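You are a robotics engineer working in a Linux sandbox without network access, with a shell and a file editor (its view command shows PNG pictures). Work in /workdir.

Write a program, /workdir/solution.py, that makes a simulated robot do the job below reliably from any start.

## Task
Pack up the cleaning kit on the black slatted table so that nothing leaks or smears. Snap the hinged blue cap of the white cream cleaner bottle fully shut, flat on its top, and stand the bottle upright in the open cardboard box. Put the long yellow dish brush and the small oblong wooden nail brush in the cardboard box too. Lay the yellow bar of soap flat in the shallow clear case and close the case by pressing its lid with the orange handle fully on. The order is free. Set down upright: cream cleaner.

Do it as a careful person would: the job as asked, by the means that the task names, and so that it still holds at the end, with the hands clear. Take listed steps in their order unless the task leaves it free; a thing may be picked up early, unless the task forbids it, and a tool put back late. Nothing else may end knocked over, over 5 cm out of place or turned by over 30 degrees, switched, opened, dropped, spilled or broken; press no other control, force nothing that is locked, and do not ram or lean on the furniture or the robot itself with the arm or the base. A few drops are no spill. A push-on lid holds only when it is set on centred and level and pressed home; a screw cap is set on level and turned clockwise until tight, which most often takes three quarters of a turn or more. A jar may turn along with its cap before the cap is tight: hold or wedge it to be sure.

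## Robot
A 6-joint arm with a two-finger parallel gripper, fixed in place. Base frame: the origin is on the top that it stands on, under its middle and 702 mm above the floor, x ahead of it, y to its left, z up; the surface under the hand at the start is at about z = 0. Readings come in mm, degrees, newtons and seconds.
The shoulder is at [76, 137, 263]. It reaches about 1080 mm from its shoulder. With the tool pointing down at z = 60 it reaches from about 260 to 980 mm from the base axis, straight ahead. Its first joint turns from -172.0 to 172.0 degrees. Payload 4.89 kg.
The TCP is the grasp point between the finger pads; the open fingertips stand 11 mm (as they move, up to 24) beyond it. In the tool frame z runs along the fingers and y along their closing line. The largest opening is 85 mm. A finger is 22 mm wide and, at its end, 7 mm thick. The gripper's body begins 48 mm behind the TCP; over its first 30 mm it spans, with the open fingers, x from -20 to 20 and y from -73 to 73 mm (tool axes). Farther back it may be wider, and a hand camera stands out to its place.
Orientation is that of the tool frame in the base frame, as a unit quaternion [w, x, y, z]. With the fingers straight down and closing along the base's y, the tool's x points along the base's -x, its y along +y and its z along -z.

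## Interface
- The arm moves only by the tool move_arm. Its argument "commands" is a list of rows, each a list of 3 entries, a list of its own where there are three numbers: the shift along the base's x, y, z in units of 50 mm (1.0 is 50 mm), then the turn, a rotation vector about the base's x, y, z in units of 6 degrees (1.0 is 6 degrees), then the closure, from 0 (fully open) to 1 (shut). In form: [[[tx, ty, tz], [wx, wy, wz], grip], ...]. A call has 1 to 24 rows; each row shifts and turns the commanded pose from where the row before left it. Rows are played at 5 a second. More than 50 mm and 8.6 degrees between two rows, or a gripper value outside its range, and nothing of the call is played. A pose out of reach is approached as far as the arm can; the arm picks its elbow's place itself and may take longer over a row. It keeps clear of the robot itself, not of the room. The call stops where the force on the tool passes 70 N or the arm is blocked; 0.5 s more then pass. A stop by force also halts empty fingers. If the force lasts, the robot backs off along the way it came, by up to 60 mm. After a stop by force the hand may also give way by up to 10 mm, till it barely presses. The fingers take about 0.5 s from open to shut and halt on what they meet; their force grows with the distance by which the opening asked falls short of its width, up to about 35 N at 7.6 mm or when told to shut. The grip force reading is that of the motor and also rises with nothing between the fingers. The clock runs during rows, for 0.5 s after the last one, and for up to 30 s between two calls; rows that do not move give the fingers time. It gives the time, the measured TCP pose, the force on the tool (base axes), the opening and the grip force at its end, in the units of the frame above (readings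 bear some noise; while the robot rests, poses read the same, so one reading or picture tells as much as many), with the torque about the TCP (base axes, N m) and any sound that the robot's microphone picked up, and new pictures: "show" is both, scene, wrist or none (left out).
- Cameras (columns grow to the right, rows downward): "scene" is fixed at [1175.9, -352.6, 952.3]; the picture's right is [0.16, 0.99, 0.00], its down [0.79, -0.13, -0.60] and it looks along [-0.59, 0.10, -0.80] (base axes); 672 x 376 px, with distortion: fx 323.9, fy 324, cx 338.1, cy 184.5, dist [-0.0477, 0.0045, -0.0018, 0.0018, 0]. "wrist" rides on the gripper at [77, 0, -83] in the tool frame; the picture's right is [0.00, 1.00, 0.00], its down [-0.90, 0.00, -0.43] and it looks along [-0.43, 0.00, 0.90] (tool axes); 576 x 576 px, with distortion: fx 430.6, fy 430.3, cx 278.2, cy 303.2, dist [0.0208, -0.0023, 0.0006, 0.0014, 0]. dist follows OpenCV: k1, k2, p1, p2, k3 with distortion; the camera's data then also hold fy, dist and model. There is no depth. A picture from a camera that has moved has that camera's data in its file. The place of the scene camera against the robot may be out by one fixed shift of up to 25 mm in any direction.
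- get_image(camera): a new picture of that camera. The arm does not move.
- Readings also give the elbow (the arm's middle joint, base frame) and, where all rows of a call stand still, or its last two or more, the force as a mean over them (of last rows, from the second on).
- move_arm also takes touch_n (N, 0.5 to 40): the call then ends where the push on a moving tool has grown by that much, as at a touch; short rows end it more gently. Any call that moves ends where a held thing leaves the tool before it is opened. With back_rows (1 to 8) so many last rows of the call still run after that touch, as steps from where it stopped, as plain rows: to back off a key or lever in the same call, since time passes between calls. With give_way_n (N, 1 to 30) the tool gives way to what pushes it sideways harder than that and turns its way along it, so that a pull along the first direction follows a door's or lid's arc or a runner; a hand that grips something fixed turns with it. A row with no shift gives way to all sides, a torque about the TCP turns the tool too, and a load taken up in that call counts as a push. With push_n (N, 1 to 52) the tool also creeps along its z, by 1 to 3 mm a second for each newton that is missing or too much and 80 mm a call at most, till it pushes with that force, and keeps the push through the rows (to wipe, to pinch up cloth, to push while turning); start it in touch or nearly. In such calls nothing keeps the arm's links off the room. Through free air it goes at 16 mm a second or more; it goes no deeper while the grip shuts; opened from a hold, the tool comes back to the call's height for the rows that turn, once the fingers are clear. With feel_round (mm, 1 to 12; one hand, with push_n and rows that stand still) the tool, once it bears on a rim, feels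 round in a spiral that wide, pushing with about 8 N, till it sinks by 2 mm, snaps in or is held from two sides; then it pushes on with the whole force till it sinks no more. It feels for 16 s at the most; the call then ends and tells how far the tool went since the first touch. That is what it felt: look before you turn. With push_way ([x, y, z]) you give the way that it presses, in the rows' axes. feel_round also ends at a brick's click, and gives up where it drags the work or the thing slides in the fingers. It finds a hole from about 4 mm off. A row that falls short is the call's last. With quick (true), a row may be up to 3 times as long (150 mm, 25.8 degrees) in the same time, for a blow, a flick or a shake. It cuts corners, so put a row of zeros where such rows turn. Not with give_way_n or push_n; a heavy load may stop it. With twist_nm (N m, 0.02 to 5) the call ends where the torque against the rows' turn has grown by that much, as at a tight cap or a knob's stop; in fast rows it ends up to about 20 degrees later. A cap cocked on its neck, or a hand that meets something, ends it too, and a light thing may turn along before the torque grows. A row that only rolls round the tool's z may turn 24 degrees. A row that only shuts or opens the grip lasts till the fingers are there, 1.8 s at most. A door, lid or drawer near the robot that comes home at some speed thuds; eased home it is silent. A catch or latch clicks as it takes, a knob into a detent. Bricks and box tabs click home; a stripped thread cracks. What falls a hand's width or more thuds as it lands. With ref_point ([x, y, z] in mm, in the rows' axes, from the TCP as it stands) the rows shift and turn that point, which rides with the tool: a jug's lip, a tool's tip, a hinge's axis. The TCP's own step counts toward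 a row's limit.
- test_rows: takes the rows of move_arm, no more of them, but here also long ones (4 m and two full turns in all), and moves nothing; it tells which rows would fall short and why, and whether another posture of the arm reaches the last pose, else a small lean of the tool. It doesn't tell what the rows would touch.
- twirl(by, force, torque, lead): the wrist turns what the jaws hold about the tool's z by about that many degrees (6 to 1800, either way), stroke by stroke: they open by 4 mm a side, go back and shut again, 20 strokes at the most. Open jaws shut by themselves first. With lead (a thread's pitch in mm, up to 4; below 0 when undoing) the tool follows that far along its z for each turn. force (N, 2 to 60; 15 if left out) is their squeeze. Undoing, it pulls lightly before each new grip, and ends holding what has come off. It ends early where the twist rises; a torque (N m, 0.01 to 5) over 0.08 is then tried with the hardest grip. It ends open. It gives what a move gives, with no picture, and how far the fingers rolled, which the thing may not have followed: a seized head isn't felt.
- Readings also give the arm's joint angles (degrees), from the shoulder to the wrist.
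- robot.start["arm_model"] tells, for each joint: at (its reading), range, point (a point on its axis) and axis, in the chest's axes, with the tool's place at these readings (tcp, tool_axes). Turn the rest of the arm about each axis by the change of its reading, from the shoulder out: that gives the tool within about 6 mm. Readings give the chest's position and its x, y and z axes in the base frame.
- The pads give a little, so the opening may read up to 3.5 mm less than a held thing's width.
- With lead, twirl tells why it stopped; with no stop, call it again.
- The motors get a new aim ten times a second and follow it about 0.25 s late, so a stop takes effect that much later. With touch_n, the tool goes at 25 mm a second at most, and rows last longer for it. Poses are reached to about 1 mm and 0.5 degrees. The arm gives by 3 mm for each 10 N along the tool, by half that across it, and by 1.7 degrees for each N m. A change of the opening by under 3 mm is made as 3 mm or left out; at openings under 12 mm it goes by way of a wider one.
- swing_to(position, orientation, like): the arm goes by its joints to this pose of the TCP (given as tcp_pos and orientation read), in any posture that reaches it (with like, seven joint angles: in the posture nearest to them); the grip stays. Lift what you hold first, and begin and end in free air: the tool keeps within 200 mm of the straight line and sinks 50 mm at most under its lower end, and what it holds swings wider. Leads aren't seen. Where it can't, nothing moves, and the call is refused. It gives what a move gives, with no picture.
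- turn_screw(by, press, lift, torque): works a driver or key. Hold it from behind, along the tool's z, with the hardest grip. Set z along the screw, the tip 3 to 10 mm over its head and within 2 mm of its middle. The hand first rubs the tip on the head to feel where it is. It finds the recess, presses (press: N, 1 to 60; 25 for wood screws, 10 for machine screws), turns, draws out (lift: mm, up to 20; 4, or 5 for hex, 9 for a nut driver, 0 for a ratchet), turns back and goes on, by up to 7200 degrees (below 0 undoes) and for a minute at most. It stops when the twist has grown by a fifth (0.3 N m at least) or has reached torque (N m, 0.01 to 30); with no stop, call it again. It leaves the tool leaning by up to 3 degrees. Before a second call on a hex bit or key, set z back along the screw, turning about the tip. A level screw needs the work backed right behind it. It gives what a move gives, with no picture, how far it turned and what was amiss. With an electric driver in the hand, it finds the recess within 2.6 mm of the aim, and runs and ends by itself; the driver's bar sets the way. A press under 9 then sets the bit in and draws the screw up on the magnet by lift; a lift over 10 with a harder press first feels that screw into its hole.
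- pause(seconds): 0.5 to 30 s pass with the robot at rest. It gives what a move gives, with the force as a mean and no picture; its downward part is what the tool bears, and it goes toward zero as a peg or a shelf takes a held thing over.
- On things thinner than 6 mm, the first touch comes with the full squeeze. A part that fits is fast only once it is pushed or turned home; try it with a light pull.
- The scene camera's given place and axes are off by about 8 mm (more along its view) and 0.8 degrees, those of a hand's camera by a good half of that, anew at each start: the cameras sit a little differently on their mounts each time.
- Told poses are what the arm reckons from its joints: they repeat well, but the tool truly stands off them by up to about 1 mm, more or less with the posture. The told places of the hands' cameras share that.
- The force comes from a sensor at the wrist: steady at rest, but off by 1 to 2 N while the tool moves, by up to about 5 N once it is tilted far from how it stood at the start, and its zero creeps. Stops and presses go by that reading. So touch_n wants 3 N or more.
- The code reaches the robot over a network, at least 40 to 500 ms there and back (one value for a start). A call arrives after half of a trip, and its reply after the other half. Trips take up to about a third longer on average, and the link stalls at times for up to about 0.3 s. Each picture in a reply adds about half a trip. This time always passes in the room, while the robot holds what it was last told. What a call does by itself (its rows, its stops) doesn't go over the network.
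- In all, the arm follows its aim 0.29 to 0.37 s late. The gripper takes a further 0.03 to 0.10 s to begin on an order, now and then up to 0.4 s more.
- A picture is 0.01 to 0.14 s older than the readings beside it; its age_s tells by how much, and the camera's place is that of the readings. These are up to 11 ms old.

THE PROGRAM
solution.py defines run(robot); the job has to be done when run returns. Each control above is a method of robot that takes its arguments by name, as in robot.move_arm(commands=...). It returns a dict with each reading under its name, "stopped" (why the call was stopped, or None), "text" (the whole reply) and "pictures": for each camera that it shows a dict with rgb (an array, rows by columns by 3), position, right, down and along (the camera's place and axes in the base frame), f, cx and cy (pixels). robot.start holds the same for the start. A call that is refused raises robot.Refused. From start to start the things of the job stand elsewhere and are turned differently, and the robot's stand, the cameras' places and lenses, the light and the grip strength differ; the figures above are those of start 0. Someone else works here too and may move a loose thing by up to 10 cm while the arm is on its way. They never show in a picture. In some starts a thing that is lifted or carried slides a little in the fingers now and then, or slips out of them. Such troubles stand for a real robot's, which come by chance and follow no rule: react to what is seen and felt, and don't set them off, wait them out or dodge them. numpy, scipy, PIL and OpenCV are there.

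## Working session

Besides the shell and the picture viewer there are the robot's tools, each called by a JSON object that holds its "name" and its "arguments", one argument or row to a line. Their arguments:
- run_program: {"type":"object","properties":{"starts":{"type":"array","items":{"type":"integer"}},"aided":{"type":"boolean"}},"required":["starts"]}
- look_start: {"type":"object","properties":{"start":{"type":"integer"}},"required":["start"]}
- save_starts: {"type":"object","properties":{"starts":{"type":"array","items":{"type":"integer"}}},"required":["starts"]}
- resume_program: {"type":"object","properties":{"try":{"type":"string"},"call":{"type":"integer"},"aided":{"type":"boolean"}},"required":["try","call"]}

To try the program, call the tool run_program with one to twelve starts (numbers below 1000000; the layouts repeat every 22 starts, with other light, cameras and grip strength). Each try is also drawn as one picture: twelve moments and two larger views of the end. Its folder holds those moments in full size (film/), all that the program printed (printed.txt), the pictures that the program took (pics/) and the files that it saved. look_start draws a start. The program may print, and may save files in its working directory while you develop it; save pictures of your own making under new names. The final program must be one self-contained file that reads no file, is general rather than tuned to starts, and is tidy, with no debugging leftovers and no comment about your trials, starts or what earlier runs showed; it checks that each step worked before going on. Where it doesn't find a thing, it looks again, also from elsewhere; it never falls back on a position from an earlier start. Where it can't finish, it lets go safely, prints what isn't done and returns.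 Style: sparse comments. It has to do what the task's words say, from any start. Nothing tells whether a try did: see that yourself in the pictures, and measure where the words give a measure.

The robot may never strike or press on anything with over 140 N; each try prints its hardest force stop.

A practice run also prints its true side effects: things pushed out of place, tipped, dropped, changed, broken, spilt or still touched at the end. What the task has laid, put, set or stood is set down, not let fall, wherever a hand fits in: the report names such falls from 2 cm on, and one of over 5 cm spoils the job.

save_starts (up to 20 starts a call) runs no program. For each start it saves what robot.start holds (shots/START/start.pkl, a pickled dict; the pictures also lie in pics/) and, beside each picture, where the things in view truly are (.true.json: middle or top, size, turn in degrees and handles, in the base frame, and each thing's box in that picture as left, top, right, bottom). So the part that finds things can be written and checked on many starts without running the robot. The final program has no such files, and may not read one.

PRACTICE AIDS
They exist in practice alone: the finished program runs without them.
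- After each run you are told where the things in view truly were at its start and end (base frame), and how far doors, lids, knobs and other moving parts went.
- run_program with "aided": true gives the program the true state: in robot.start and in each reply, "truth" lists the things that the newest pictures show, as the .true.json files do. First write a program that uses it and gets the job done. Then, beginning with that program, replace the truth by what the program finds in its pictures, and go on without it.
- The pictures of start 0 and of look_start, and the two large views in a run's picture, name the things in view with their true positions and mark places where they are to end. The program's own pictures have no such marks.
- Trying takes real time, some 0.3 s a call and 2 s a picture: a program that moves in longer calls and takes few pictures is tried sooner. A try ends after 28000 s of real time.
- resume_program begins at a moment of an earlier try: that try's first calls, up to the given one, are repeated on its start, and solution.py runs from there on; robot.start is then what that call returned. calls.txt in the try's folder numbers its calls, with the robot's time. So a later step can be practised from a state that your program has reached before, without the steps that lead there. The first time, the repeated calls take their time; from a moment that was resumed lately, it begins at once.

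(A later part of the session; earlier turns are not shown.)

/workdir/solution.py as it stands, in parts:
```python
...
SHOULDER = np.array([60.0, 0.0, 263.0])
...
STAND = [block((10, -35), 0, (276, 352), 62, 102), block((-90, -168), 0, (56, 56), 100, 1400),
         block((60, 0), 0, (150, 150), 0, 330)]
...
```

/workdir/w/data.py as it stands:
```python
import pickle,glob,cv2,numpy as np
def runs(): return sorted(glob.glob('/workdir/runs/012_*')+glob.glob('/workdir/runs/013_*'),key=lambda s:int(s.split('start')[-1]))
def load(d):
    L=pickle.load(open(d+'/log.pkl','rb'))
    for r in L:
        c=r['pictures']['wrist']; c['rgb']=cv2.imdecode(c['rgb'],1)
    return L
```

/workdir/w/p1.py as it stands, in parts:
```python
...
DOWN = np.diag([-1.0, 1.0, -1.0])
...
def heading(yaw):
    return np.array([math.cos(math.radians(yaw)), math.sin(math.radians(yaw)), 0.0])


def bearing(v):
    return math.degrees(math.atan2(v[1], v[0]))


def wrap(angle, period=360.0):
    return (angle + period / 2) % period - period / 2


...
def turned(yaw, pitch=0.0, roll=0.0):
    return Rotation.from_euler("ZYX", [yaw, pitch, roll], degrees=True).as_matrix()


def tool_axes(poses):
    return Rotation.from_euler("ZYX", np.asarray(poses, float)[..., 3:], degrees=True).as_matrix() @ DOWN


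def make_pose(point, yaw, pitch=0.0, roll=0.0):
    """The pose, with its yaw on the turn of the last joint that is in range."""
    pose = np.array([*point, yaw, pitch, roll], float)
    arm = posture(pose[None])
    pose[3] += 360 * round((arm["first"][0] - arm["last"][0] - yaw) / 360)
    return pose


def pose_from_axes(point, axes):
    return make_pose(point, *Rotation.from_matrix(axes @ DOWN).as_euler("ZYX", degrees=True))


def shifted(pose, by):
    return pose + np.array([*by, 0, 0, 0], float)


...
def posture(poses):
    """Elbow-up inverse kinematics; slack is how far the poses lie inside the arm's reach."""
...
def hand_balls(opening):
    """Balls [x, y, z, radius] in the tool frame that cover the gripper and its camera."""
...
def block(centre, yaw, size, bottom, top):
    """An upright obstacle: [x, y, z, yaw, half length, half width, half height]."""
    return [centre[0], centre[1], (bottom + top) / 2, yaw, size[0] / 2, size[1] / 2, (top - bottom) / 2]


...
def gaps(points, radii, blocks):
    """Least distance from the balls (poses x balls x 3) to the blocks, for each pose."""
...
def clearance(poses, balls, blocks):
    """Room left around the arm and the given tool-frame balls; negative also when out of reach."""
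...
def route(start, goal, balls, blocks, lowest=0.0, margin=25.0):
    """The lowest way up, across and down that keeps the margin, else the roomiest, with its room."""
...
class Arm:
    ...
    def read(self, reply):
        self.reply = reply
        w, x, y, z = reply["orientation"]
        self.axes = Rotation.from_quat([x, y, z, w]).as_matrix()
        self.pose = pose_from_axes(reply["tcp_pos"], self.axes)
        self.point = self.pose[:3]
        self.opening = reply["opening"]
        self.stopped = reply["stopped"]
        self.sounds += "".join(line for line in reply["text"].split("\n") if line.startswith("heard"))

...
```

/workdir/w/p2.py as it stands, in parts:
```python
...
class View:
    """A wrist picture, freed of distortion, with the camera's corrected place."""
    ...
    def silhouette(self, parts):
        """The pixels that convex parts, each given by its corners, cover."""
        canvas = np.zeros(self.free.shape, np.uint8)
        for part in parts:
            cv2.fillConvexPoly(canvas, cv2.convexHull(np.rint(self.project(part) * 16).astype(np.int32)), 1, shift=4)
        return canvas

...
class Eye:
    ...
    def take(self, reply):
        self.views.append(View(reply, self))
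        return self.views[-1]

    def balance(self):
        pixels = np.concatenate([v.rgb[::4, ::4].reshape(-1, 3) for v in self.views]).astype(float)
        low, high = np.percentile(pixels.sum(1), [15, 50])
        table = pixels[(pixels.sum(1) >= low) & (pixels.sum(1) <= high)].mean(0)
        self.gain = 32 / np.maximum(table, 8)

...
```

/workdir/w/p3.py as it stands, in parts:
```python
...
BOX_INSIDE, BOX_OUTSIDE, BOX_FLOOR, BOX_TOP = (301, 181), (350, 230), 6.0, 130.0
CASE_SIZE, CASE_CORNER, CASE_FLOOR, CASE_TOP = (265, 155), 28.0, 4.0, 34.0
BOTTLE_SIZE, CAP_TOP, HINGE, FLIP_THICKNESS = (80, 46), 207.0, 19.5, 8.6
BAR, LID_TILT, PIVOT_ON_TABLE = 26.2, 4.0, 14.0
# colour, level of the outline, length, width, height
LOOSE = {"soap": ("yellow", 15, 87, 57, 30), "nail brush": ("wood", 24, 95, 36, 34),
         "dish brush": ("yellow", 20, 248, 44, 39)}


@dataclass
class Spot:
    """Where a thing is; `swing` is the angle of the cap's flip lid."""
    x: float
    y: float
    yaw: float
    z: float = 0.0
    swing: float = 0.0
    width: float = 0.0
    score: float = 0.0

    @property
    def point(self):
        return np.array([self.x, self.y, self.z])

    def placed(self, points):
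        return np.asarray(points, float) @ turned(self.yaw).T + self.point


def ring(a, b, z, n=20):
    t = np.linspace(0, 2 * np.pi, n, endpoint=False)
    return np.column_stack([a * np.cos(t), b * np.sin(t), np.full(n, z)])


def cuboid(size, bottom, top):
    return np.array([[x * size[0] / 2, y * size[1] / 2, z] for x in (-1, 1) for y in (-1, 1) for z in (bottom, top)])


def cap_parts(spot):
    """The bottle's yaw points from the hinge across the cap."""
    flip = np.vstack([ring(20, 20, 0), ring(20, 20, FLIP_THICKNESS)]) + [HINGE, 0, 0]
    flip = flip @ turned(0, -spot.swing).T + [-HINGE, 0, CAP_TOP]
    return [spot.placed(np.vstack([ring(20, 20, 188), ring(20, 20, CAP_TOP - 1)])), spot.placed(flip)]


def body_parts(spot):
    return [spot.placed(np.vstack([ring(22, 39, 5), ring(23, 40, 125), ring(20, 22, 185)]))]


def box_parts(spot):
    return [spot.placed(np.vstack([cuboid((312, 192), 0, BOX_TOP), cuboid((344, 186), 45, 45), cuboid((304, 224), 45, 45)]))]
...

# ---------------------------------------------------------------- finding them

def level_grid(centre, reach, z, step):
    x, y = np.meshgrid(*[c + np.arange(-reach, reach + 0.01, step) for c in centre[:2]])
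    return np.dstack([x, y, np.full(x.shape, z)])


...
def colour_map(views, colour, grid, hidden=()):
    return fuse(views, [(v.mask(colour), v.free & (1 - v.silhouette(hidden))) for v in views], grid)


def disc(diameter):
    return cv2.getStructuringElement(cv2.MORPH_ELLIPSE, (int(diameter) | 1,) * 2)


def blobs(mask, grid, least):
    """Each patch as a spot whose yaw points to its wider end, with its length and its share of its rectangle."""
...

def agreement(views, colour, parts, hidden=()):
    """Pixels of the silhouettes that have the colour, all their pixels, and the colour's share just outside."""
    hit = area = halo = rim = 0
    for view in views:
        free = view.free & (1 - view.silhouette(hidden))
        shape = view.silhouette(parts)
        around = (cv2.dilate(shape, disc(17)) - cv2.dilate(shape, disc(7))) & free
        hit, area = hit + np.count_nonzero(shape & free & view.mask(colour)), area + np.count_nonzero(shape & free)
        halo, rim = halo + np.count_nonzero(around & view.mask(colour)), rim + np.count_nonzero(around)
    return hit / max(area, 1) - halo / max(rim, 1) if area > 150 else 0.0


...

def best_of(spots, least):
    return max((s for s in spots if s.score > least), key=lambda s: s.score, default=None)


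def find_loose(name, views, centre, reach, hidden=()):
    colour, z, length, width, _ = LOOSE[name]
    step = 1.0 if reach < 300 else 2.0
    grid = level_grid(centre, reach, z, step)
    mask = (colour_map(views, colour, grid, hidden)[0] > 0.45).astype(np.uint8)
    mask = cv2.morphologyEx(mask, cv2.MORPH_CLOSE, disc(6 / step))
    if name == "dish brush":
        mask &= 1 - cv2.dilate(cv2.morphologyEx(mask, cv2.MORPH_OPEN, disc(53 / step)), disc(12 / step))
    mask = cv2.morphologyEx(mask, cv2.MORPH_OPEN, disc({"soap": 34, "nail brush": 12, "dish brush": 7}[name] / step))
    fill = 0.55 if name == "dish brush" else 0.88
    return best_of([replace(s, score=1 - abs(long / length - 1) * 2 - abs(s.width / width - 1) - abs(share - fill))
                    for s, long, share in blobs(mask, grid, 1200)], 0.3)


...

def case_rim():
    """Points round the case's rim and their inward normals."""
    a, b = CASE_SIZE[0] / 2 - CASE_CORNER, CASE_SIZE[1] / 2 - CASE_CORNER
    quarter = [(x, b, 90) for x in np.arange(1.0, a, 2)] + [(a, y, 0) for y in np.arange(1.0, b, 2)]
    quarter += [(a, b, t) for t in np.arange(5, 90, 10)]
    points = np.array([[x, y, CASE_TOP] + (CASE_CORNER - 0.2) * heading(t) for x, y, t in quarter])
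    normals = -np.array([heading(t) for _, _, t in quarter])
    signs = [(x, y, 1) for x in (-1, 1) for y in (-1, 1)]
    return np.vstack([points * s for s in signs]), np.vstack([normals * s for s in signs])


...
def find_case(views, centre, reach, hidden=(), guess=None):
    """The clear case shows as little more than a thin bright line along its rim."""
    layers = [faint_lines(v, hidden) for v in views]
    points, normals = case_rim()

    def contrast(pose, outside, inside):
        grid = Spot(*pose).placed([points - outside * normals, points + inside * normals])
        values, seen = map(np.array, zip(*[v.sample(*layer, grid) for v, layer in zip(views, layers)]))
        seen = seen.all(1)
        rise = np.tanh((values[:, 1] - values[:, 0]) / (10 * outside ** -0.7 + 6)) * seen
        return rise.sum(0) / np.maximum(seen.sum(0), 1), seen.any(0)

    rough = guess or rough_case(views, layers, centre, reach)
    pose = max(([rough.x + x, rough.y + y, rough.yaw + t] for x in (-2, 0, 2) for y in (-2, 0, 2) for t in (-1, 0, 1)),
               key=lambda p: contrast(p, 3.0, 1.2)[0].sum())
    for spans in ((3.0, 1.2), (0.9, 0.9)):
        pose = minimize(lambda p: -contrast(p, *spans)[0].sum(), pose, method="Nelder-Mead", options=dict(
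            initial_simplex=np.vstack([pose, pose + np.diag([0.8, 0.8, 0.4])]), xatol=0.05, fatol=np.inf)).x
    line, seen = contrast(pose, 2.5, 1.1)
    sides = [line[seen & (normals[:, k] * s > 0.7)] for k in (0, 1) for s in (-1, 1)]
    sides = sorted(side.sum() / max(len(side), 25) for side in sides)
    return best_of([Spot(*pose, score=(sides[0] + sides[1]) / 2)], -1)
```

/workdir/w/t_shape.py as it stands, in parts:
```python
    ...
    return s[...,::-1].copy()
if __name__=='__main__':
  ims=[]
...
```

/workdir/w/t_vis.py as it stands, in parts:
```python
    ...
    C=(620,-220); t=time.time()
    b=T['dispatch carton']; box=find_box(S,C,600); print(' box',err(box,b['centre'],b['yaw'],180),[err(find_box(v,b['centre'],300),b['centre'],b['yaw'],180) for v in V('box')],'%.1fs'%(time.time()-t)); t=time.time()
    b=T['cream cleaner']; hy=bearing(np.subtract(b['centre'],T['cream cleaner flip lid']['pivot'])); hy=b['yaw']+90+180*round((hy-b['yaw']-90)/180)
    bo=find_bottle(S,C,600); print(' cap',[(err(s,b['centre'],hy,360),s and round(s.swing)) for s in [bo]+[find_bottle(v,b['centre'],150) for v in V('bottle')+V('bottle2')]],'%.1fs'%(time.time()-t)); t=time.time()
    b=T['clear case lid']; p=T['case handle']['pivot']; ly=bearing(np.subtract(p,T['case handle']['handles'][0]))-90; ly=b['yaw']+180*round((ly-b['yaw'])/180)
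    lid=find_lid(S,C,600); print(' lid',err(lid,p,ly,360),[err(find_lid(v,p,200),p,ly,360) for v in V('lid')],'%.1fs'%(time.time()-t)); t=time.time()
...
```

```bash
cd /workdir/w && python - <<'EOF'
s=open('p1.py').read()
old=s[s.index('def make_pose('):s.index('def shifted(')]
new='''def unwound(poses):
    """The poses, each with its yaw on the turn of the last joint that is in range."""
    arm = posture(poses)
    poses[:, 3] += 360 * np.round((arm["first"] - arm["last"] - poses[:, 3]) / 360)
    return poses


def make_pose(point, yaw, pitch=0.0, roll=0.0):
    return unwound(np.array([[*point, yaw, pitch, roll]], float))[0]


def poses_from(points, axes):
    return unwound(np.column_stack([points, Rotation.from_matrix(axes @ DOWN).as_euler("ZYX", degrees=True)]))


'''
s=s.replace(old,new).replace('pose_from_axes(reply["tcp_pos"], self.axes)','poses_from([reply["tcp_pos"]], self.axes[None])[0]')
open('p1.py','w').write(s)

s=open('p3.py').read()
old=s[s.index('@dataclass'):s.index('def cuboid(')]
new='''@dataclass
class Spot:
    """Where a thing is; `swing` is the angle of the cap's flip lid."""
    x: float
    y: float
    yaw: float
    z: float = 0.0
    pitch: float = 0.0
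    roll: float = 0.0
    swing: float = 0.0
    width: float = 0.0
    score: float = 0.0

    @property
    def point(self):
        return np.array([self.x, self.y, self.z])

    @property
    def axes(self):
        return turned(self.yaw, self.pitch, self.roll)

    def placed(self, points):
        return np.asarray(points, float) @ self.axes.T + self.point

    def local(self, points):
        return (np.asarray(points, float) - self.point) @ self.axes


def ring(a, b, z, squareness=2.0):
    t = np.linspace(0, 2 * np.pi, 24, endpoint=False)
    x, y = (np.sign(v) * np.abs(v) ** (2 / squareness) for v in (np.cos(t), np.sin(t)))
    return np.column_stack([a * x, b * y, np.full(len(t), z)])


def tube(*joints):
    """Convex pieces along a chain of balls [x, y, z, radius]."""
    ball = np.array([p for p in itertools.product((-1, 0, 1), repeat=3) if any(p)], float)
    ball /= np.linalg.norm(ball, axis=1, keepdims=True)
    return [np.vstack([ball * a[3] + a[:3], ball * b[3] + b[:3]]) for a, b in zip(joints, joints[1:])]


'''
s=s.replace(old,new)
old=s[s.index('def cap_parts('):s.index('# ---------------------------------------------------------------- finding them')]
new='''# The bottle's yaw points from its hinge across the cap, the dish brush's to its head.
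# The lid's origin lies between the pivots of its handle, whose bar is on the -y side.
SHAPES = {
    "soap": ("yellow", [np.vstack([ring(36, 21, 1, 3), ring(43, 28, 10, 3.5), ring(43, 28, 20, 3.5), ring(36, 21, 29, 3)])]),
    "nail brush": ("wood", [np.vstack([ring(47, 17.5, 16, 6), ring(47, 17.5, 30, 6), ring(44, 15, 34, 6)])]),
    "dish brush": ("yellow", tube([-113, 0, 9, 11], [-50, 0, 15, 12], [20, 0, 24, 9], [88, 0, 30, 10])
                   + [np.vstack([ring(21, 21, 20), ring(20, 20, 32)]) + [101, 0, 0]]),
    "bottle": ("blue", [np.vstack([ring(20, 20, 188), ring(20, 20, CAP_TOP - 1)])]),
    "body": ("white", [np.vstack([ring(22, 39, 5, 2.5), ring(23, 40, 125, 2.5), ring(20, 21, 186)])]),
    "box": ("brown", [np.vstack([cuboid((312, 192), 0, BOX_TOP), cuboid((344, 186), 45, 45), cuboid((304, 224), 45, 45)])]),
    "lid": ("orange", tube(*[[x, y, 0, 4.8] for x, y in zip((-90, -79, -66, -42, 42, 66, 79, 90), (0, 0, -19, -BAR, -BAR, -19, 0, 0))])
            + [cuboid((8, 18), -5, 5) + [x, 0, 0] for x in (-93.5, 93.5)]),
}
FLIP_LID = np.vstack([ring(20, 20, 0), ring(20, 20, FLIP_THICKNESS)]) + [HINGE, 0, 0]


def parts_of(name, spot):
    """The convex parts of the thing that have its colour."""
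    parts = SHAPES[name][1]
    if name == "bottle":
        parts = parts + [FLIP_LID @ turned(0, -spot.swing).T + [-HINGE, 0, CAP_TOP]]
    axes = spot.axes
    return [part @ axes.T + spot.point for part in parts]


def solids_of(name, spot):
    """The convex parts of the thing that hide what lies behind them."""
    if name == "lid":
        return [spot.placed(cuboid((278, 174), -14, 5))]
    if name == "case":
        return []
    return parts_of(name, spot) + (parts_of("body", spot) if name == "bottle" else [])


'''
s=s.replace(old,new)
old=s[s.index('def agreement('):s.index('def best_of(')]
new='''def agreement(name, views, spot, hidden=()):
    """The colour's share inside the thing's silhouettes less its share just outside them."""
    hit = area = halo = rim = 0
    for view in views:
        free, mask = view.free & (1 - view.silhouette(hidden)), view.mask(SHAPES[name][0])
        shape = view.silhouette(parts_of(name, spot))
        around = (cv2.dilate(shape, disc(17)) - cv2.dilate(shape, disc(7))) & free
        hit, area = hit + np.count_nonzero(shape & free & mask), area + np.count_nonzero(shape & free)
        halo, rim = halo + np.count_nonzero(around & mask), rim + np.count_nonzero(around)
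    return hit / area - halo / max(rim, 1) if area > 150 else 0.0


def fit_shape(name, views, guesses, hidden=(), **free):
    """Moves the best of the guesses until its silhouettes cover the colour; `free` gives fields and first steps."""
    layers = [(2.0 * v.mask(SHAPES[name][0]).astype(np.float32) - 1) * (v.free & (1 - v.silhouette(hidden))) for v in views]
    layers = [cv2.GaussianBlur(layer, (0, 0), 1.5) for layer in layers]

    def misfit(spot):
        parts = parts_of(name, spot)
        shapes = [v.silhouette(parts) for v in views]
        return -sum(cv2.mean(layer, shape)[0] * cv2.countNonZero(shape) for layer, shape in zip(layers, shapes))

    best, steps = min(guesses, key=misfit), np.array(list(free.values()), float)
    for scale in (1.0, 0.3):
        start = np.array([getattr(best, k) for k in free])
        simplex = np.vstack([start, start + np.diag(steps * scale)])
        found = minimize(lambda p: misfit(replace(best, **dict(zip(free, p)))), start, method="Nelder-Mead",
                         options=dict(initial_simplex=simplex, xatol=0.08, fatol=np.inf, maxfev=400)).x
        best = replace(best, **dict(zip(free, map(float, found))))
    return replace(best, score=agreement(name, views, best, hidden))


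'''
s=s.replace(old,new)
old=s[s.index('def find_loose('):s.index('def case_rim(')]
new='''def find_loose(name, views, centre, reach, hidden=(), floor=0.0):
    level, length, width, fill, thinnest = LOOSE[name]
    step = 1.0 if reach < 300 else 2.0
    grid = level_grid(centre, reach, floor + level, step)
    mask = (colour_map(views, SHAPES[name][0], grid, hidden)[0] > 0.45).astype(np.uint8)
    mask = cv2.morphologyEx(mask, cv2.MORPH_CLOSE, disc(6 / step))
    if name == "dish brush":
        mask &= 1 - cv2.dilate(cv2.morphologyEx(mask, cv2.MORPH_OPEN, disc(53 / step)), disc(12 / step))
    mask = cv2.morphologyEx(mask, cv2.MORPH_OPEN, disc(thinnest / step))
    return best_of([replace(s, z=floor, score=1 - 2 * abs(long / length - 1) - abs(s.width / width - 1) - abs(share - fill))
                    for s, long, share in blobs(mask, grid, 1200)], 0.2)


def find_box(views, centre, reach, hidden=()):
    grid = level_grid(centre, reach, BOX_TOP - 2, 4.0)
    mask = (colour_map(views, "brown", grid, hidden)[0] > 0.6).astype(np.uint8)
    patches = [s for s, _, _ in blobs(cv2.morphologyEx(mask, cv2.MORPH_CLOSE, disc(13)), grid, 15000)]
    return best_of([fit_shape("box", views, [replace(s, yaw=s.yaw + d) for d in range(0, 180, 15)], hidden, x=15, y=15, yaw=6)
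                    for s in patches], 0.55)


def find_bottle(views, centre, reach, floor=0.0):
    grid = level_grid(centre, reach, floor + CAP_TOP - 4, 2.0)
    share, count = colour_map(views, "blue", grid)
    votes = cv2.GaussianBlur(((2 * share - 1) * count).astype(np.float32), (0, 0), 5)
    peaks = (votes == cv2.dilate(votes, disc(11))) & (votes > 0.1)
    found = []
    for x, y, _ in grid[peaks][np.argsort(-votes[peaks])][:3]:
        gaping = [Spot(x, y, yaw, floor, swing=swing) for yaw in range(0, 360, 20) for swing in (60, 110, 145)]
        found.append(fit_shape("bottle", views, gaping, x=4, y=4, yaw=12, swing=15))
        found.append(fit_shape("bottle", views, [Spot(x, y, 0, floor)], x=4, y=4))
    blue = lambda s: sum(np.sum(v.silhouette(parts_of("bottle", s)) * v.free * (2.0 * v.mask("blue") - 1)) for v in views)
    best = max((s for s in found if s.score > 0.55 and (s.swing == 0 or 30 < s.swing < 160)), key=blue, default=None)
    if best and best.swing == 0:
        body = fit_shape("body", views, [replace(best, yaw=yaw) for yaw in range(0, 180, 10)], parts_of("bottle", best), yaw=5)
        best.yaw = body.yaw
    return best


def find_lid(views, centre, reach, z=PIVOT_ON_TABLE, roll=-LID_TILT):
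    grid = level_grid(centre, reach, z, 2.0)
    mask = cv2.dilate((colour_map(views, "orange", grid)[0] > 0.3).astype(np.uint8), disc(5))
    found = []
    for patch, length, _ in blobs(mask, grid, 1500):
        if 130 < length < 250:
            guesses = [Spot(*(patch.point + heading(yaw + 90) * 11 + heading(yaw) * along)[:2], yaw, z, roll=roll)
                       for yaw in (patch.yaw, patch.yaw + 180) for along in range(-40, 41, 8)]
            found.append(fit_shape("lid", views, guesses, x=3, y=3, yaw=2))
    return best_of(found, 0.55)


'''
s=s.replace(old,new)
s=s.replace('''# colour, level of the outline, length, width, height
LOOSE = {"soap": ("yellow", 15, 87, 57, 30), "nail brush": ("wood", 24, 95, 36, 34),
         "dish brush": ("yellow", 20, 248, 44, 39)}''','''# level of the outline, its length, width, share of its rectangle and narrowest part that counts
LOOSE = {"soap": (15, 88, 58, 0.88, 26), "nail brush": (27, 97, 38, 0.92, 12), "dish brush": (20, 248, 45, 0.55, 7)}''')
s=s.replace("return best_of([Spot(*pose, score=(sides[0] + sides[1]) / 2)], -1)","return best_of([Spot(*pose, score=(sides[0] + sides[1]) / 2)], 0.25)")
open('p3.py','w').write(s)
EOF
cat > t_fit.py <<'EOF'
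exec(open('t_vis.py').read().split('for d in runs()')[0]); from mont import mont; import pickle
Ms=pickle.load(open('mounts.pkl','rb'))
# fit model heights from many views
D=[]
for d in runs():
    L=load(d); T=L[-1]['T']; eye=Eye(); S=[eye.take(r) for r in L[:8]]; eye.balance(); eye.mount=Ms[d]
    D.append((T,[(r['tag'],View(r,eye)) for r in L]))
def truth(T,n):
    t=T[{'soap':'bar of soap','body':'cream cleaner'}.get(n,n)]; return Spot(*t['centre'][:2],t['yaw']+(90 if n=='body' else 0))
def tune(n,make,p0,tags):
    U=[(truth(T,n),v) for T,V in D for tg,v in V if tg in tags]
    U=[(s,v,(2.0*v.mask(SHAPES[n][0]).astype(np.float32)-1)*(v.free&(1-v.silhouette(parts_of('bottle',s) if n=='body' else [])))) for s,v in U if agreement(n,[v],s)>0.3]
    def f(p):
        parts=make(p); return -sum(cv2.mean(l,sh)[0]*cv2.countNonZero(sh) for s,v,l in U for sh in [v.silhouette([s.placed(q) for q in parts])])
    r=minimize(f,p0,method='Nelder-Mead',options=dict(initial_simplex=np.vstack([p0,np.array(p0)+2*np.eye(len(p0))]),maxfev=900,xatol=.1,fatol=np.inf)); print(n,len(U),r.x,f(p0),r.fun)
if sys.argv[1]=='0':
  tune('dish brush',lambda p:tube([p[0],0,p[1],p[2]],[-50,0,p[3],p[4]],[20,0,p[5],p[6]],[88,0,p[7],p[8]])+[np.vstack([ring(p[9],p[9],p[10]),ring(p[9],p[9],p[11])])+[p[12],0,0]],[-113,9,11,15,12,24,9,30,10,21,20,32,101],('s','dish brush','dish brush2'))
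else:
  tune('nail brush',lambda p:[np.vstack([ring(p[0],p[1],p[2],6),ring(p[0],p[1],p[3],6),ring(44,15,34,6)])],[47,17.5,16,30],('s','nail brush','nail brush2'))
  tune('soap',lambda p:[np.vstack([ring(p[0],p[1],1,3),ring(p[2],p[3],10,3.5),ring(p[2],p[3],20,3.5),ring(p[0],p[1],29,3)])],[36,21,43,28],('bar of soap','bar of soap2'))
  tune('body',lambda p:[np.vstack([ring(22,39,5,2.5),ring(p[0],p[1],p[2],2.5),ring(p[3],p[4],150,2.5),ring(20,21,186)])],[23,40,100,22,33],('bottle','bottle2'))
EOF
export OMP_NUM_THREADS=1; (python t_fit.py 0 > o0.txt 2>&1 & python t_fit.py 1 > o1.txt 2>&1; wait); cat o0.txt o1.txt
```

```text
dish brush 103 [-115.63    5.18   12.19   12.31   12.9    28.92    8.15   33.67   10.26   20.53   23.45   34.28   96.38] -612731.0 -650523.0
nail brush 106 [47.07 17.99 21.3  31.6 ] -438369.0 -448060.0
soap 24 [39.58 21.62 43.05 27.91] -322424.0 -324352.0
body 12 [ 25.33  33.18 100.89  21.88  37.34] -61524.0 -62147.0
```

```bash
cd /workdir/w && python - <<'EOF'
s=open('p3.py').read()
s=s.replace('''tube([-113, 0, 9, 11], [-50, 0, 15, 12], [20, 0, 24, 9], [88, 0, 30, 10])
                   + [np.vstack([ring(21, 21, 20), ring(20, 20, 32)]) + [101, 0, 0]]),''','''tube([-115, 0, 6, 12], [-50, 0, 13, 12.5], [20, 0, 28, 8.5], [88, 0, 33, 10])
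                   + [np.vstack([ring(20.5, 20.5, 23), ring(20.5, 20.5, 34)]) + [97, 0, 0]]),''')
s=s.replace("ring(47, 17.5, 16, 6), ring(47, 17.5, 30, 6)","ring(47, 18, 21, 6), ring(47, 18, 31, 6)")
s=s.replace("ring(36, 21, 1, 3), ring(43, 28, 10, 3.5), ring(43, 28, 20, 3.5), ring(36, 21, 29, 3)","ring(39, 22, 1, 3), ring(43, 28, 10, 3.5), ring(43, 28, 20, 3.5), ring(39, 22, 29, 3)")
s=s.replace("ring(22, 39, 5, 2.5), ring(23, 40, 125, 2.5), ring(20, 21, 186)","ring(22, 39, 5, 2.5), ring(23, 40, 100, 2.5), ring(22, 35, 150, 2.5), ring(20, 21, 186)")
open('p3.py','w').write(s)
EOF
cat > p4.py <<'EOF'

# ---------------------------------------------------------------- planning

def ball_grid(xs, ys, zs, radius):
    return np.array([[*p, radius] for p in itertools.product(xs, ys, zs)], float)


BALLS = {
    "soap": ball_grid((-29, 0, 29), (-14, 14), (15,), 15),
    "nail brush": ball_grid((-31, -10, 10, 31), (0,), (18,), 19),
    "dish brush": np.vstack([ball_grid(range(-114, 80, 16), (0,), (13,), 13), [[99, 0, 24, 26]]]),
    "bottle": ball_grid((0,), (-18, 0, 18), (20, 55, 90, 125), 23),
    "lid": ball_grid(range(-125, 126, 25), range(-75, 76, 25), (-13,), 14),
}
GRIP_WIDTH = {"soap": 57, "nail brush": 36, "dish brush": 24, "bottle": 43, "lid": 10}
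HOVER = 90.0


def walls(spot, inside, outside, top):
    (a, b), (c, d) = inside, outside
    return [block(spot.placed([s * x, s * y, 0]), spot.yaw, size, -50, top) for s in (-1, 1)
            for x, y, size in (((a + c) / 4, 0, ((c - a) / 2, d)), (0, (b + d) / 4, (c, (d - b) / 2)))]


def blocks_of(name, spot):
    if name == "box":
        return walls(spot, BOX_INSIDE, BOX_OUTSIDE, BOX_TOP)
    if name == "case":
        return walls(spot, (228, 120), CASE_SIZE, CASE_TOP)
    if name == "lid":
        return [block(spot.point, spot.yaw, (276, 172), -50, spot.z + 7)]
    pieces = {"soap": [(0, 87, 57, 30)], "nail brush": [(0, 95, 36, 34)],
              "dish brush": [(-85, 80, 26, 22), (15, 120, 22, 38), (99, 52, 52, 39)],
              "bottle": [(0, 46, 80, 170), (0, 46, 56, 217)] + [(-32, 60, 44, 252)] * (spot.swing > 20)}[name]
    return [block(spot.placed([x, 0, 0]), spot.yaw, size, -50, spot.z + top) for x, *size, top in pieces]


class Hold:
    """How the tool stands in the frame of the thing that it holds."""

    def __init__(self, name, spot, pose):
        self.name = name
        self.axes = spot.axes.T @ tool_axes(pose)
        self.point = spot.local(pose[:3])

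    def poses(self, places):
        """The tool's poses with the thing level at places [x, y, z, yaw]."""
        frames = Rotation.from_euler("z", places[:, 3:], degrees=True).as_matrix()
        return poses_from(places[:, :3] + frames @ self.point, frames @ self.axes)

    def pose(self, spot):
        return poses_from([spot.placed(self.point)], (spot.axes @ self.axes)[None])[0]

    def spot(self, pose):
        axes = tool_axes(pose) @ self.axes.T
        x, y, z = pose[:3] - axes @ self.point
        yaw, pitch, roll = Rotation.from_matrix(axes).as_euler("ZYX", degrees=True)
        return Spot(x, y, yaw, z, pitch, roll)

    def balls(self):
        balls = BALLS[self.name]
        return np.column_stack([(balls[:, :3] - self.point) @ self.axes, balls[:, 3]])


def room_above(poses, balls, blocks, heights):
    return np.min([clearance(shifted(poses, [0, 0, h]), balls, blocks) for h in heights], 0)


def grasps(name, spot):
    """Tool poses that take the thing, each with what speaks against it."""
    alongs = {"dish brush": (-35, -60, -85, -10), "lid": (0, -24, 24), "nail brush": (0, -18, 18)}.get(name, (0,))
    for along, lean, flip in itertools.product(alongs, (0, -10, 10, -20, 20, -30), (0, 180)):
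        if name == "bottle":
            middle, turn = [0, 0, 186], flip + 90
        elif name == "lid":
            middle, turn = [along, -BAR, 13 + 11 * abs(math.sin(math.radians(lean)))], flip
        else:
            middle, turn = [along, 0, 21.5 + 10 * abs(math.sin(math.radians(lean)))], flip
        axes = spot.axes @ turned(turn, lean) @ DOWN
        cost = abs(lean) * 0.12 + abs(along - alongs[0]) * (0.1 if name == "lid" else 0.04)
        yield poses_from([spot.placed(middle) - 6 * axes[:, 2]], axes[None])[0], cost


def toward_robot(spot):
    return np.sign(spot.local(SHOULDER)[:2])


def bottle_corner(box):
    """The corner of the box that is kept for the bottle."""
    x, y, _ = box.placed([*(toward_robot(box) * [92, 48]), 0])
    return Spot(x, y, box.yaw + 90, BOX_FLOOR)


def places(name, known):
    """Where the thing may end, as [x, y, z, yaw], and what speaks against each place."""
    if name in ("soap", "lid"):
        target, z = known["case"], CASE_FLOOR if name == "soap" else PIVOT_ON_CASE
        options = [(0, 0, t) for t in (0, 180)]
        if name == "soap":
            options = itertools.product(range(-60, 61, 15), (0,), range(0, 360, 30))
        options = np.array(list(options), float)
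        cost = 0.03 * np.abs(options[:, 0]) + 0.02 * np.abs(wrap(options[:, 2], 180))
    else:
        target, z = known["box"], BOX_FLOOR
        near = toward_robot(target)
        if name == "dish brush":
            options = np.array(list(itertools.product(range(-20, 21, 10), range(-48, 49, 6),
                                                      [t + d for t in (0, 180) for d in range(-18, 19, 6)])), float)
            cost = 0.12 * options[:, 1] * near[1]
        else:
            turns = range(0, 360, 30 if name == "bottle" else 15)
            options = np.array(list(itertools.product(range(-108, 109, 12), range(-54, 55, 6), turns)), float)
            cost = 0.01 * np.abs(wrap(options[:, 2] - 90 * (name == "bottle"), 180))
            cost += 0.005 * options[:, 0] * near[0] * (-1 if name == "bottle" else 1)
    points = target.placed(np.column_stack([options[:, :2], np.full(len(options), z)]))
    return np.column_stack([points, options[:, 2] + target.yaw]), cost


def free_places(name, known, blocks):
    """The places where the thing itself has room, with their worth."""
    options, cost = places(name, known)
    if name == "lid":
        return options, 14 - cost
    if name.endswith("brush") and known.get("bottle", Spot(0, 0, 0)).z == 0:
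        blocks = blocks + blocks_of("bottle", bottle_corner(known["box"]))
    frames = Rotation.from_euler("z", options[:, 3:], degrees=True).as_matrix()
    room = gaps(options[:, None, :3] + BALLS[name][:, :3] @ frames.transpose(0, 2, 1), BALLS[name][:, 3], blocks)
    return options[room > 3], (np.minimum(room, 18 if name == "bottle" else 14) - cost)[room > 3]


def best_place(hold, options, worth, blocks):
    """The tool's best pose for setting the held thing down, and its worth."""
    if not len(options):
        return None, -np.inf
    order = np.argsort(-worth)[:1500]
    poses = hold.poses(options[order])
    rise = 165 if hold.name in ("bottle", "dish brush", "nail brush") else 60
    room = np.minimum(room_above(poses, hand_balls(GRIP_WIDTH[hold.name] + 14), blocks, (0, 40, 80)),
                      posture(shifted(poses, [0, 0, rise]))["slack"] + 3)
    worth = np.where(room > 3, worth[order] + 1.5 * np.minimum(room, 14), -np.inf)
    return poses[worth.argmax()], worth.max()


def plan_transfer(name, known, blocks):
    """The grasp with the most room both where the thing lies and where it goes."""
    options, worth = free_places(name, known, blocks)
    opened = hand_balls(min(GRIP_WIDTH[name] + 26, 85))
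    best, best_worth = None, -np.inf
    for pose, cost in grasps(name, known[name]):
        room = room_above(pose, opened, blocks, (0, 30, 60, HOVER))[0]
        here = 1.5 * min(room, 15) - cost
        if room > 0 and len(options) and here + worth.max() + 21 > best_worth:
            total = here + best_place(Hold(name, known[name], pose), options, worth, blocks)[1]
            if total > best_worth:
                best, best_worth = pose, total
    return best
EOF
sed -i 's/^BAR, LID_TILT, PIVOT_ON_TABLE = .*/BAR, LID_TILT, PIVOT_ON_TABLE, PIVOT_ON_CASE = 26.2, 4.0, 14.0, 43.0/' p3.py
cat > t_plan.py <<'EOF'
for f in ('p1','p2','p3','p4'): exec(open(f+'.py').read())
import json,glob,time,sys; from mont import mont
np.set_printoptions(precision=0,suppress=True,linewidth=200)
def layout(i):
    T={}
    for f in glob.glob(f'/workdir/shots/{i}/pics/*scene.true.json'):
        j=json.load(open(f)); j=j if isinstance(j,list) else j['things']
        for t in j:
            if 'centre' in t and t['name'] not in T: T[t['name']]=t
    S=lambda n:Spot(*T[n]['centre'][:2],T[n]['yaw'])
    K={'box':S('dispatch carton'),'case':S('clear case'),'soap':S('bar of soap'),'nail brush':S('nail brush'),'dish brush':S('dish brush'),'bottle':S('cream cleaner')}
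    K['bottle'].yaw=bearing(np.subtract(T['cream cleaner']['centre'],T['cream cleaner flip lid']['pivot'])); K['bottle'].swing=110
    h=T['case handle']; ly=bearing(np.subtract(h['pivot'],h['handles'][0]))-90; ly=-45+180*round((ly+45)/180)
    K['lid']=Spot(*h['pivot'][:2],ly,14,roll=-4)
    return K
def blocks(K,skip): return STAND+[b for n,s in K.items() if n not in skip for b in blocks_of(n,s)]
if __name__=='__main__':
  ims=[]
  for i in range(int(sys.argv[1]),22,2):
    K=layout(i); t=time.time(); print('layout',i)
    for n in ('dish brush','nail brush','bottle','soap','lid'):
        B=blocks(K,[n]+(['case','soap'] if n=='lid' else [])); g=plan_transfer(n,K,B)
        if g is None: print('  NO PLAN',n); continue
        h=Hold(n,K[n],g); p,w=best_place(h,*free_places(n,K,B),B); s=h.spot(p); tg=K['case' if n in('soap','lid') else 'box']
        way,room=route(shifted(g,[0,0,20]),shifted(p,[0,0,150 if tg is K['box'] else 50]),np.vstack([hand_balls(GRIP_WIDTH[n]),h.balls()]),blocks(K,[n]),0)
        print('  %-10s'%n,'along %4.0f lean %4.0f'%(h.point[0],g[4]),'room %3.0f %3.0f'%(room_above(g,hand_balls(GRIP_WIDTH[n]+26),B,(0,30,60,90))[0],room_above(p,hand_balls(GRIP_WIDTH[n]+14),B,(0,40,80))[0]),'thing %3.0f'%clearance(p,h.balls(),B)[0],'at',tg.local(s.point)[:2],round(wrap(s.yaw-tg.yaw)),'turn',round(p[3]-g[3]),'route %3.0f z %3.0f'%(room,max(q[2] for q in way)))
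        K[n]=s
    print('  %.1fs'%(time.time()-t))
EOF
export OMP_NUM_THREADS=1; (python t_plan.py 0 > o0.txt 2>&1 & python t_plan.py 1 > o1.txt 2>&1; wait); cat o0.txt o1.txt
```

```text
Traceback (most recent call last):
  File "/workdir/w/t_plan.py", line 20, in <module>
    K=layout(i); t=time.time(); print('layout',i)
  File "/workdir/w/t_plan.py", line 13, in layout
    h=T['case handle']; ly=bearing(np.subtract(h['pivot'],h['handles'][0]))-90; ly=-45+180*round((ly+45)/180)
      ~^^^^^^^^^^^^^^^
KeyError: 'case handle'
Traceback (most recent call last):
  File "/workdir/w/t_plan.py", line 20, in <module>
    K=layout(i); t=time.time(); print('layout',i)
  File "/workdir/w/t_plan.py", line 13, in layout
    h=T['case handle']; ly=bearing(np.subtract(h['pivot'],h['handles'][0]))-90; ly=-45+180*round((ly+45)/180)
      ~^^^^^^^^^^^^^^^
KeyError: 'case handle'
```

```bash
cd /workdir/w && cat tab.py; python - <<'EOF'
import json,glob
for i in (0,3,7):
  for f in glob.glob(f'/workdir/shots/{i}/pics/*.true.json'):
    j=json.load(open(f)); j=j if isinstance(j,list) else j['things']
    print(f,[t['name'] for t in j]); print([t for t in j if 'case' in t['name']])
EOF
```

```text
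import json,pickle,numpy as np
names={}
for s in range(40):
    T={}
    for c in('scene','wrist'):
        for t in json.load(open(f'shots/{s}/pics/000_{c}.true.json'))['things']:
            T.setdefault(t['name']+('' if 'centre' in t else '_top'),t)
    d=pickle.load(open(f'shots/{s}/start.pkl','rb'))
    for k,t in T.items(): names.setdefault(k,{})[s]=t
    print(s,d['tcp_pos'],d['orientation'],d['joint angles'],d['chest position'],d['pictures']['scene']['position'],d['pictures']['wrist']['f'],d['pictures']['wrist']['rgb'].shape)
print({k:len(v) for k,v in names.items()})
for k in ['cream cleaner flip lid','cream cleaner','dispatch carton','clear case','dish brush','nail brush','bar of soap']:
    print(k)
    for s,t in names[k].items():
        if s<26:print('  ',s,[b for a,b in t.items() if a not in('name','box','moves','foot_top_z','shut_open')])
/workdir/shots/0/pics/000_wrist.true.json ['cream cleaner flip lid', 'cream cleaner', 'carton', 'dish brush', 'dispatch carton', 'nail brush', 'bar of soap', 'clear case', 'clear case', 'laundry brush', 'laundry brush sleeve', 'flat brush', 'flat brush sleeve', 'shoe brush sleeve', 'ladle sleeve']
[{'name': 'clear case', 'top': [652.0, -345.0, 4.0], 'size': [249.0, 139.0], 'yaw': 140.0}, {'name': 'clear case', 'centre': [652.0, -345.0, 17.0], 'size': [265.0, 155.0, 34.0], 'yaw': 140.0, 'tilt': 0, 'foot_top_z': [0.0, 34.0], 'box': [-27, 249, 11, 353]}]
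/workdir/shots/0/pics/000_scene.true.json ['cream cleaner flip lid', 'cream cleaner', 'carton', 'dish brush', 'dispatch carton', 'nail brush', 'bar of soap', 'clear case', 'clear case', 'laundry brush', 'laundry brush sleeve', 'flat brush', 'flat brush sleeve', 'shoe brush sleeve', 'ladle sleeve']
[{'name': 'clear case', 'top': [652.0, -345.0, 4.0], 'size': [249.0, 139.0], 'yaw': 140.0}, {'name': 'clear case', 'centre': [652.0, -345.0, 17.0], 'size': [265.0, 155.0, 34.0], 'yaw': 140.0, 'tilt': 0, 'foot_top_z': [0.0, 34.0], 'box': [268, 189, 346, 269]}]
/workdir/shots/3/pics/000_wrist.true.json ['cream cleaner flip lid', 'cream cleaner', 'dish brush', 'dispatch carton', 'nail brush', 'bar of soap', 'clear case', 'clear case']
[{'name': 'clear case', 'top': [740.0, -329.0, 4.0], 'size': [249.0, 139.0], 'yaw': 167.0}, {'name': 'clear case', 'centre': [740.0, -329.0, 17.0], 'size': [265.0, 155.0, 34.0], 'yaw': 167.0, 'tilt': 0, 'foot_top_z': [0.0, 34.0], 'box': [284, 387, 428, 545]}]
/workdir/shots/3/pics/000_scene.true.json ['cream cleaner flip lid', 'cream cleaner', 'dish brush', 'dispatch carton', 'nail brush', 'bar of soap', 'clear case', 'clear case']
[{'name': 'clear case', 'top': [740.0, -329.0, 4.0], 'size': [249.0, 139.0], 'yaw': 167.0}, {'name': 'clear case', 'centre': [740.0, -329.0, 17.0], 'size': [265.0, 155.0, 34.0], 'yaw': 167.0, 'tilt': 0, 'foot_top_z': [0.0, 34.0], 'box': [244, 188, 319, 228]}]
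/workdir/shots/7/pics/000_wrist.true.json ['cream cleaner flip lid', 'cream cleaner', 'carton', 'dish brush', 'dispatch carton', 'nail brush', 'bar of soap', 'clear case', 'clear case']
[{'name': 'clear case', 'top': [707.0, -283.0, 4.0], 'size': [249.0, 139.0], 'yaw': -45.0}, {'name': 'clear case', 'centre': [707.0, -283.0, 17.0], 'size': [265.0, 155.0, 34.0], 'yaw': -45.0, 'tilt': 0, 'foot_top_z': [0.0, 34.0], 'box': [235, 260, 432, 429]}]
/workdir/shots/7/pics/000_scene.true.json ['cream cleaner flip lid', 'cream cleaner', 'carton', 'dish brush', 'dispatch carton', 'nail brush', 'bar of soap', 'clear case', 'clear case']
[{'name': 'clear case', 'top': [707.0, -283.0, 4.0], 'size': [249.0, 139.0], 'yaw': -45.0}, {'name': 'clear case', 'centre': [707.0, -283.0, 17.0], 'size': [265.0, 155.0, 34.0], 'yaw': -45.0, 'tilt': 0, 'foot_top_z': [0.0, 34.0], 'box': [336, 236, 412, 333]}]
```

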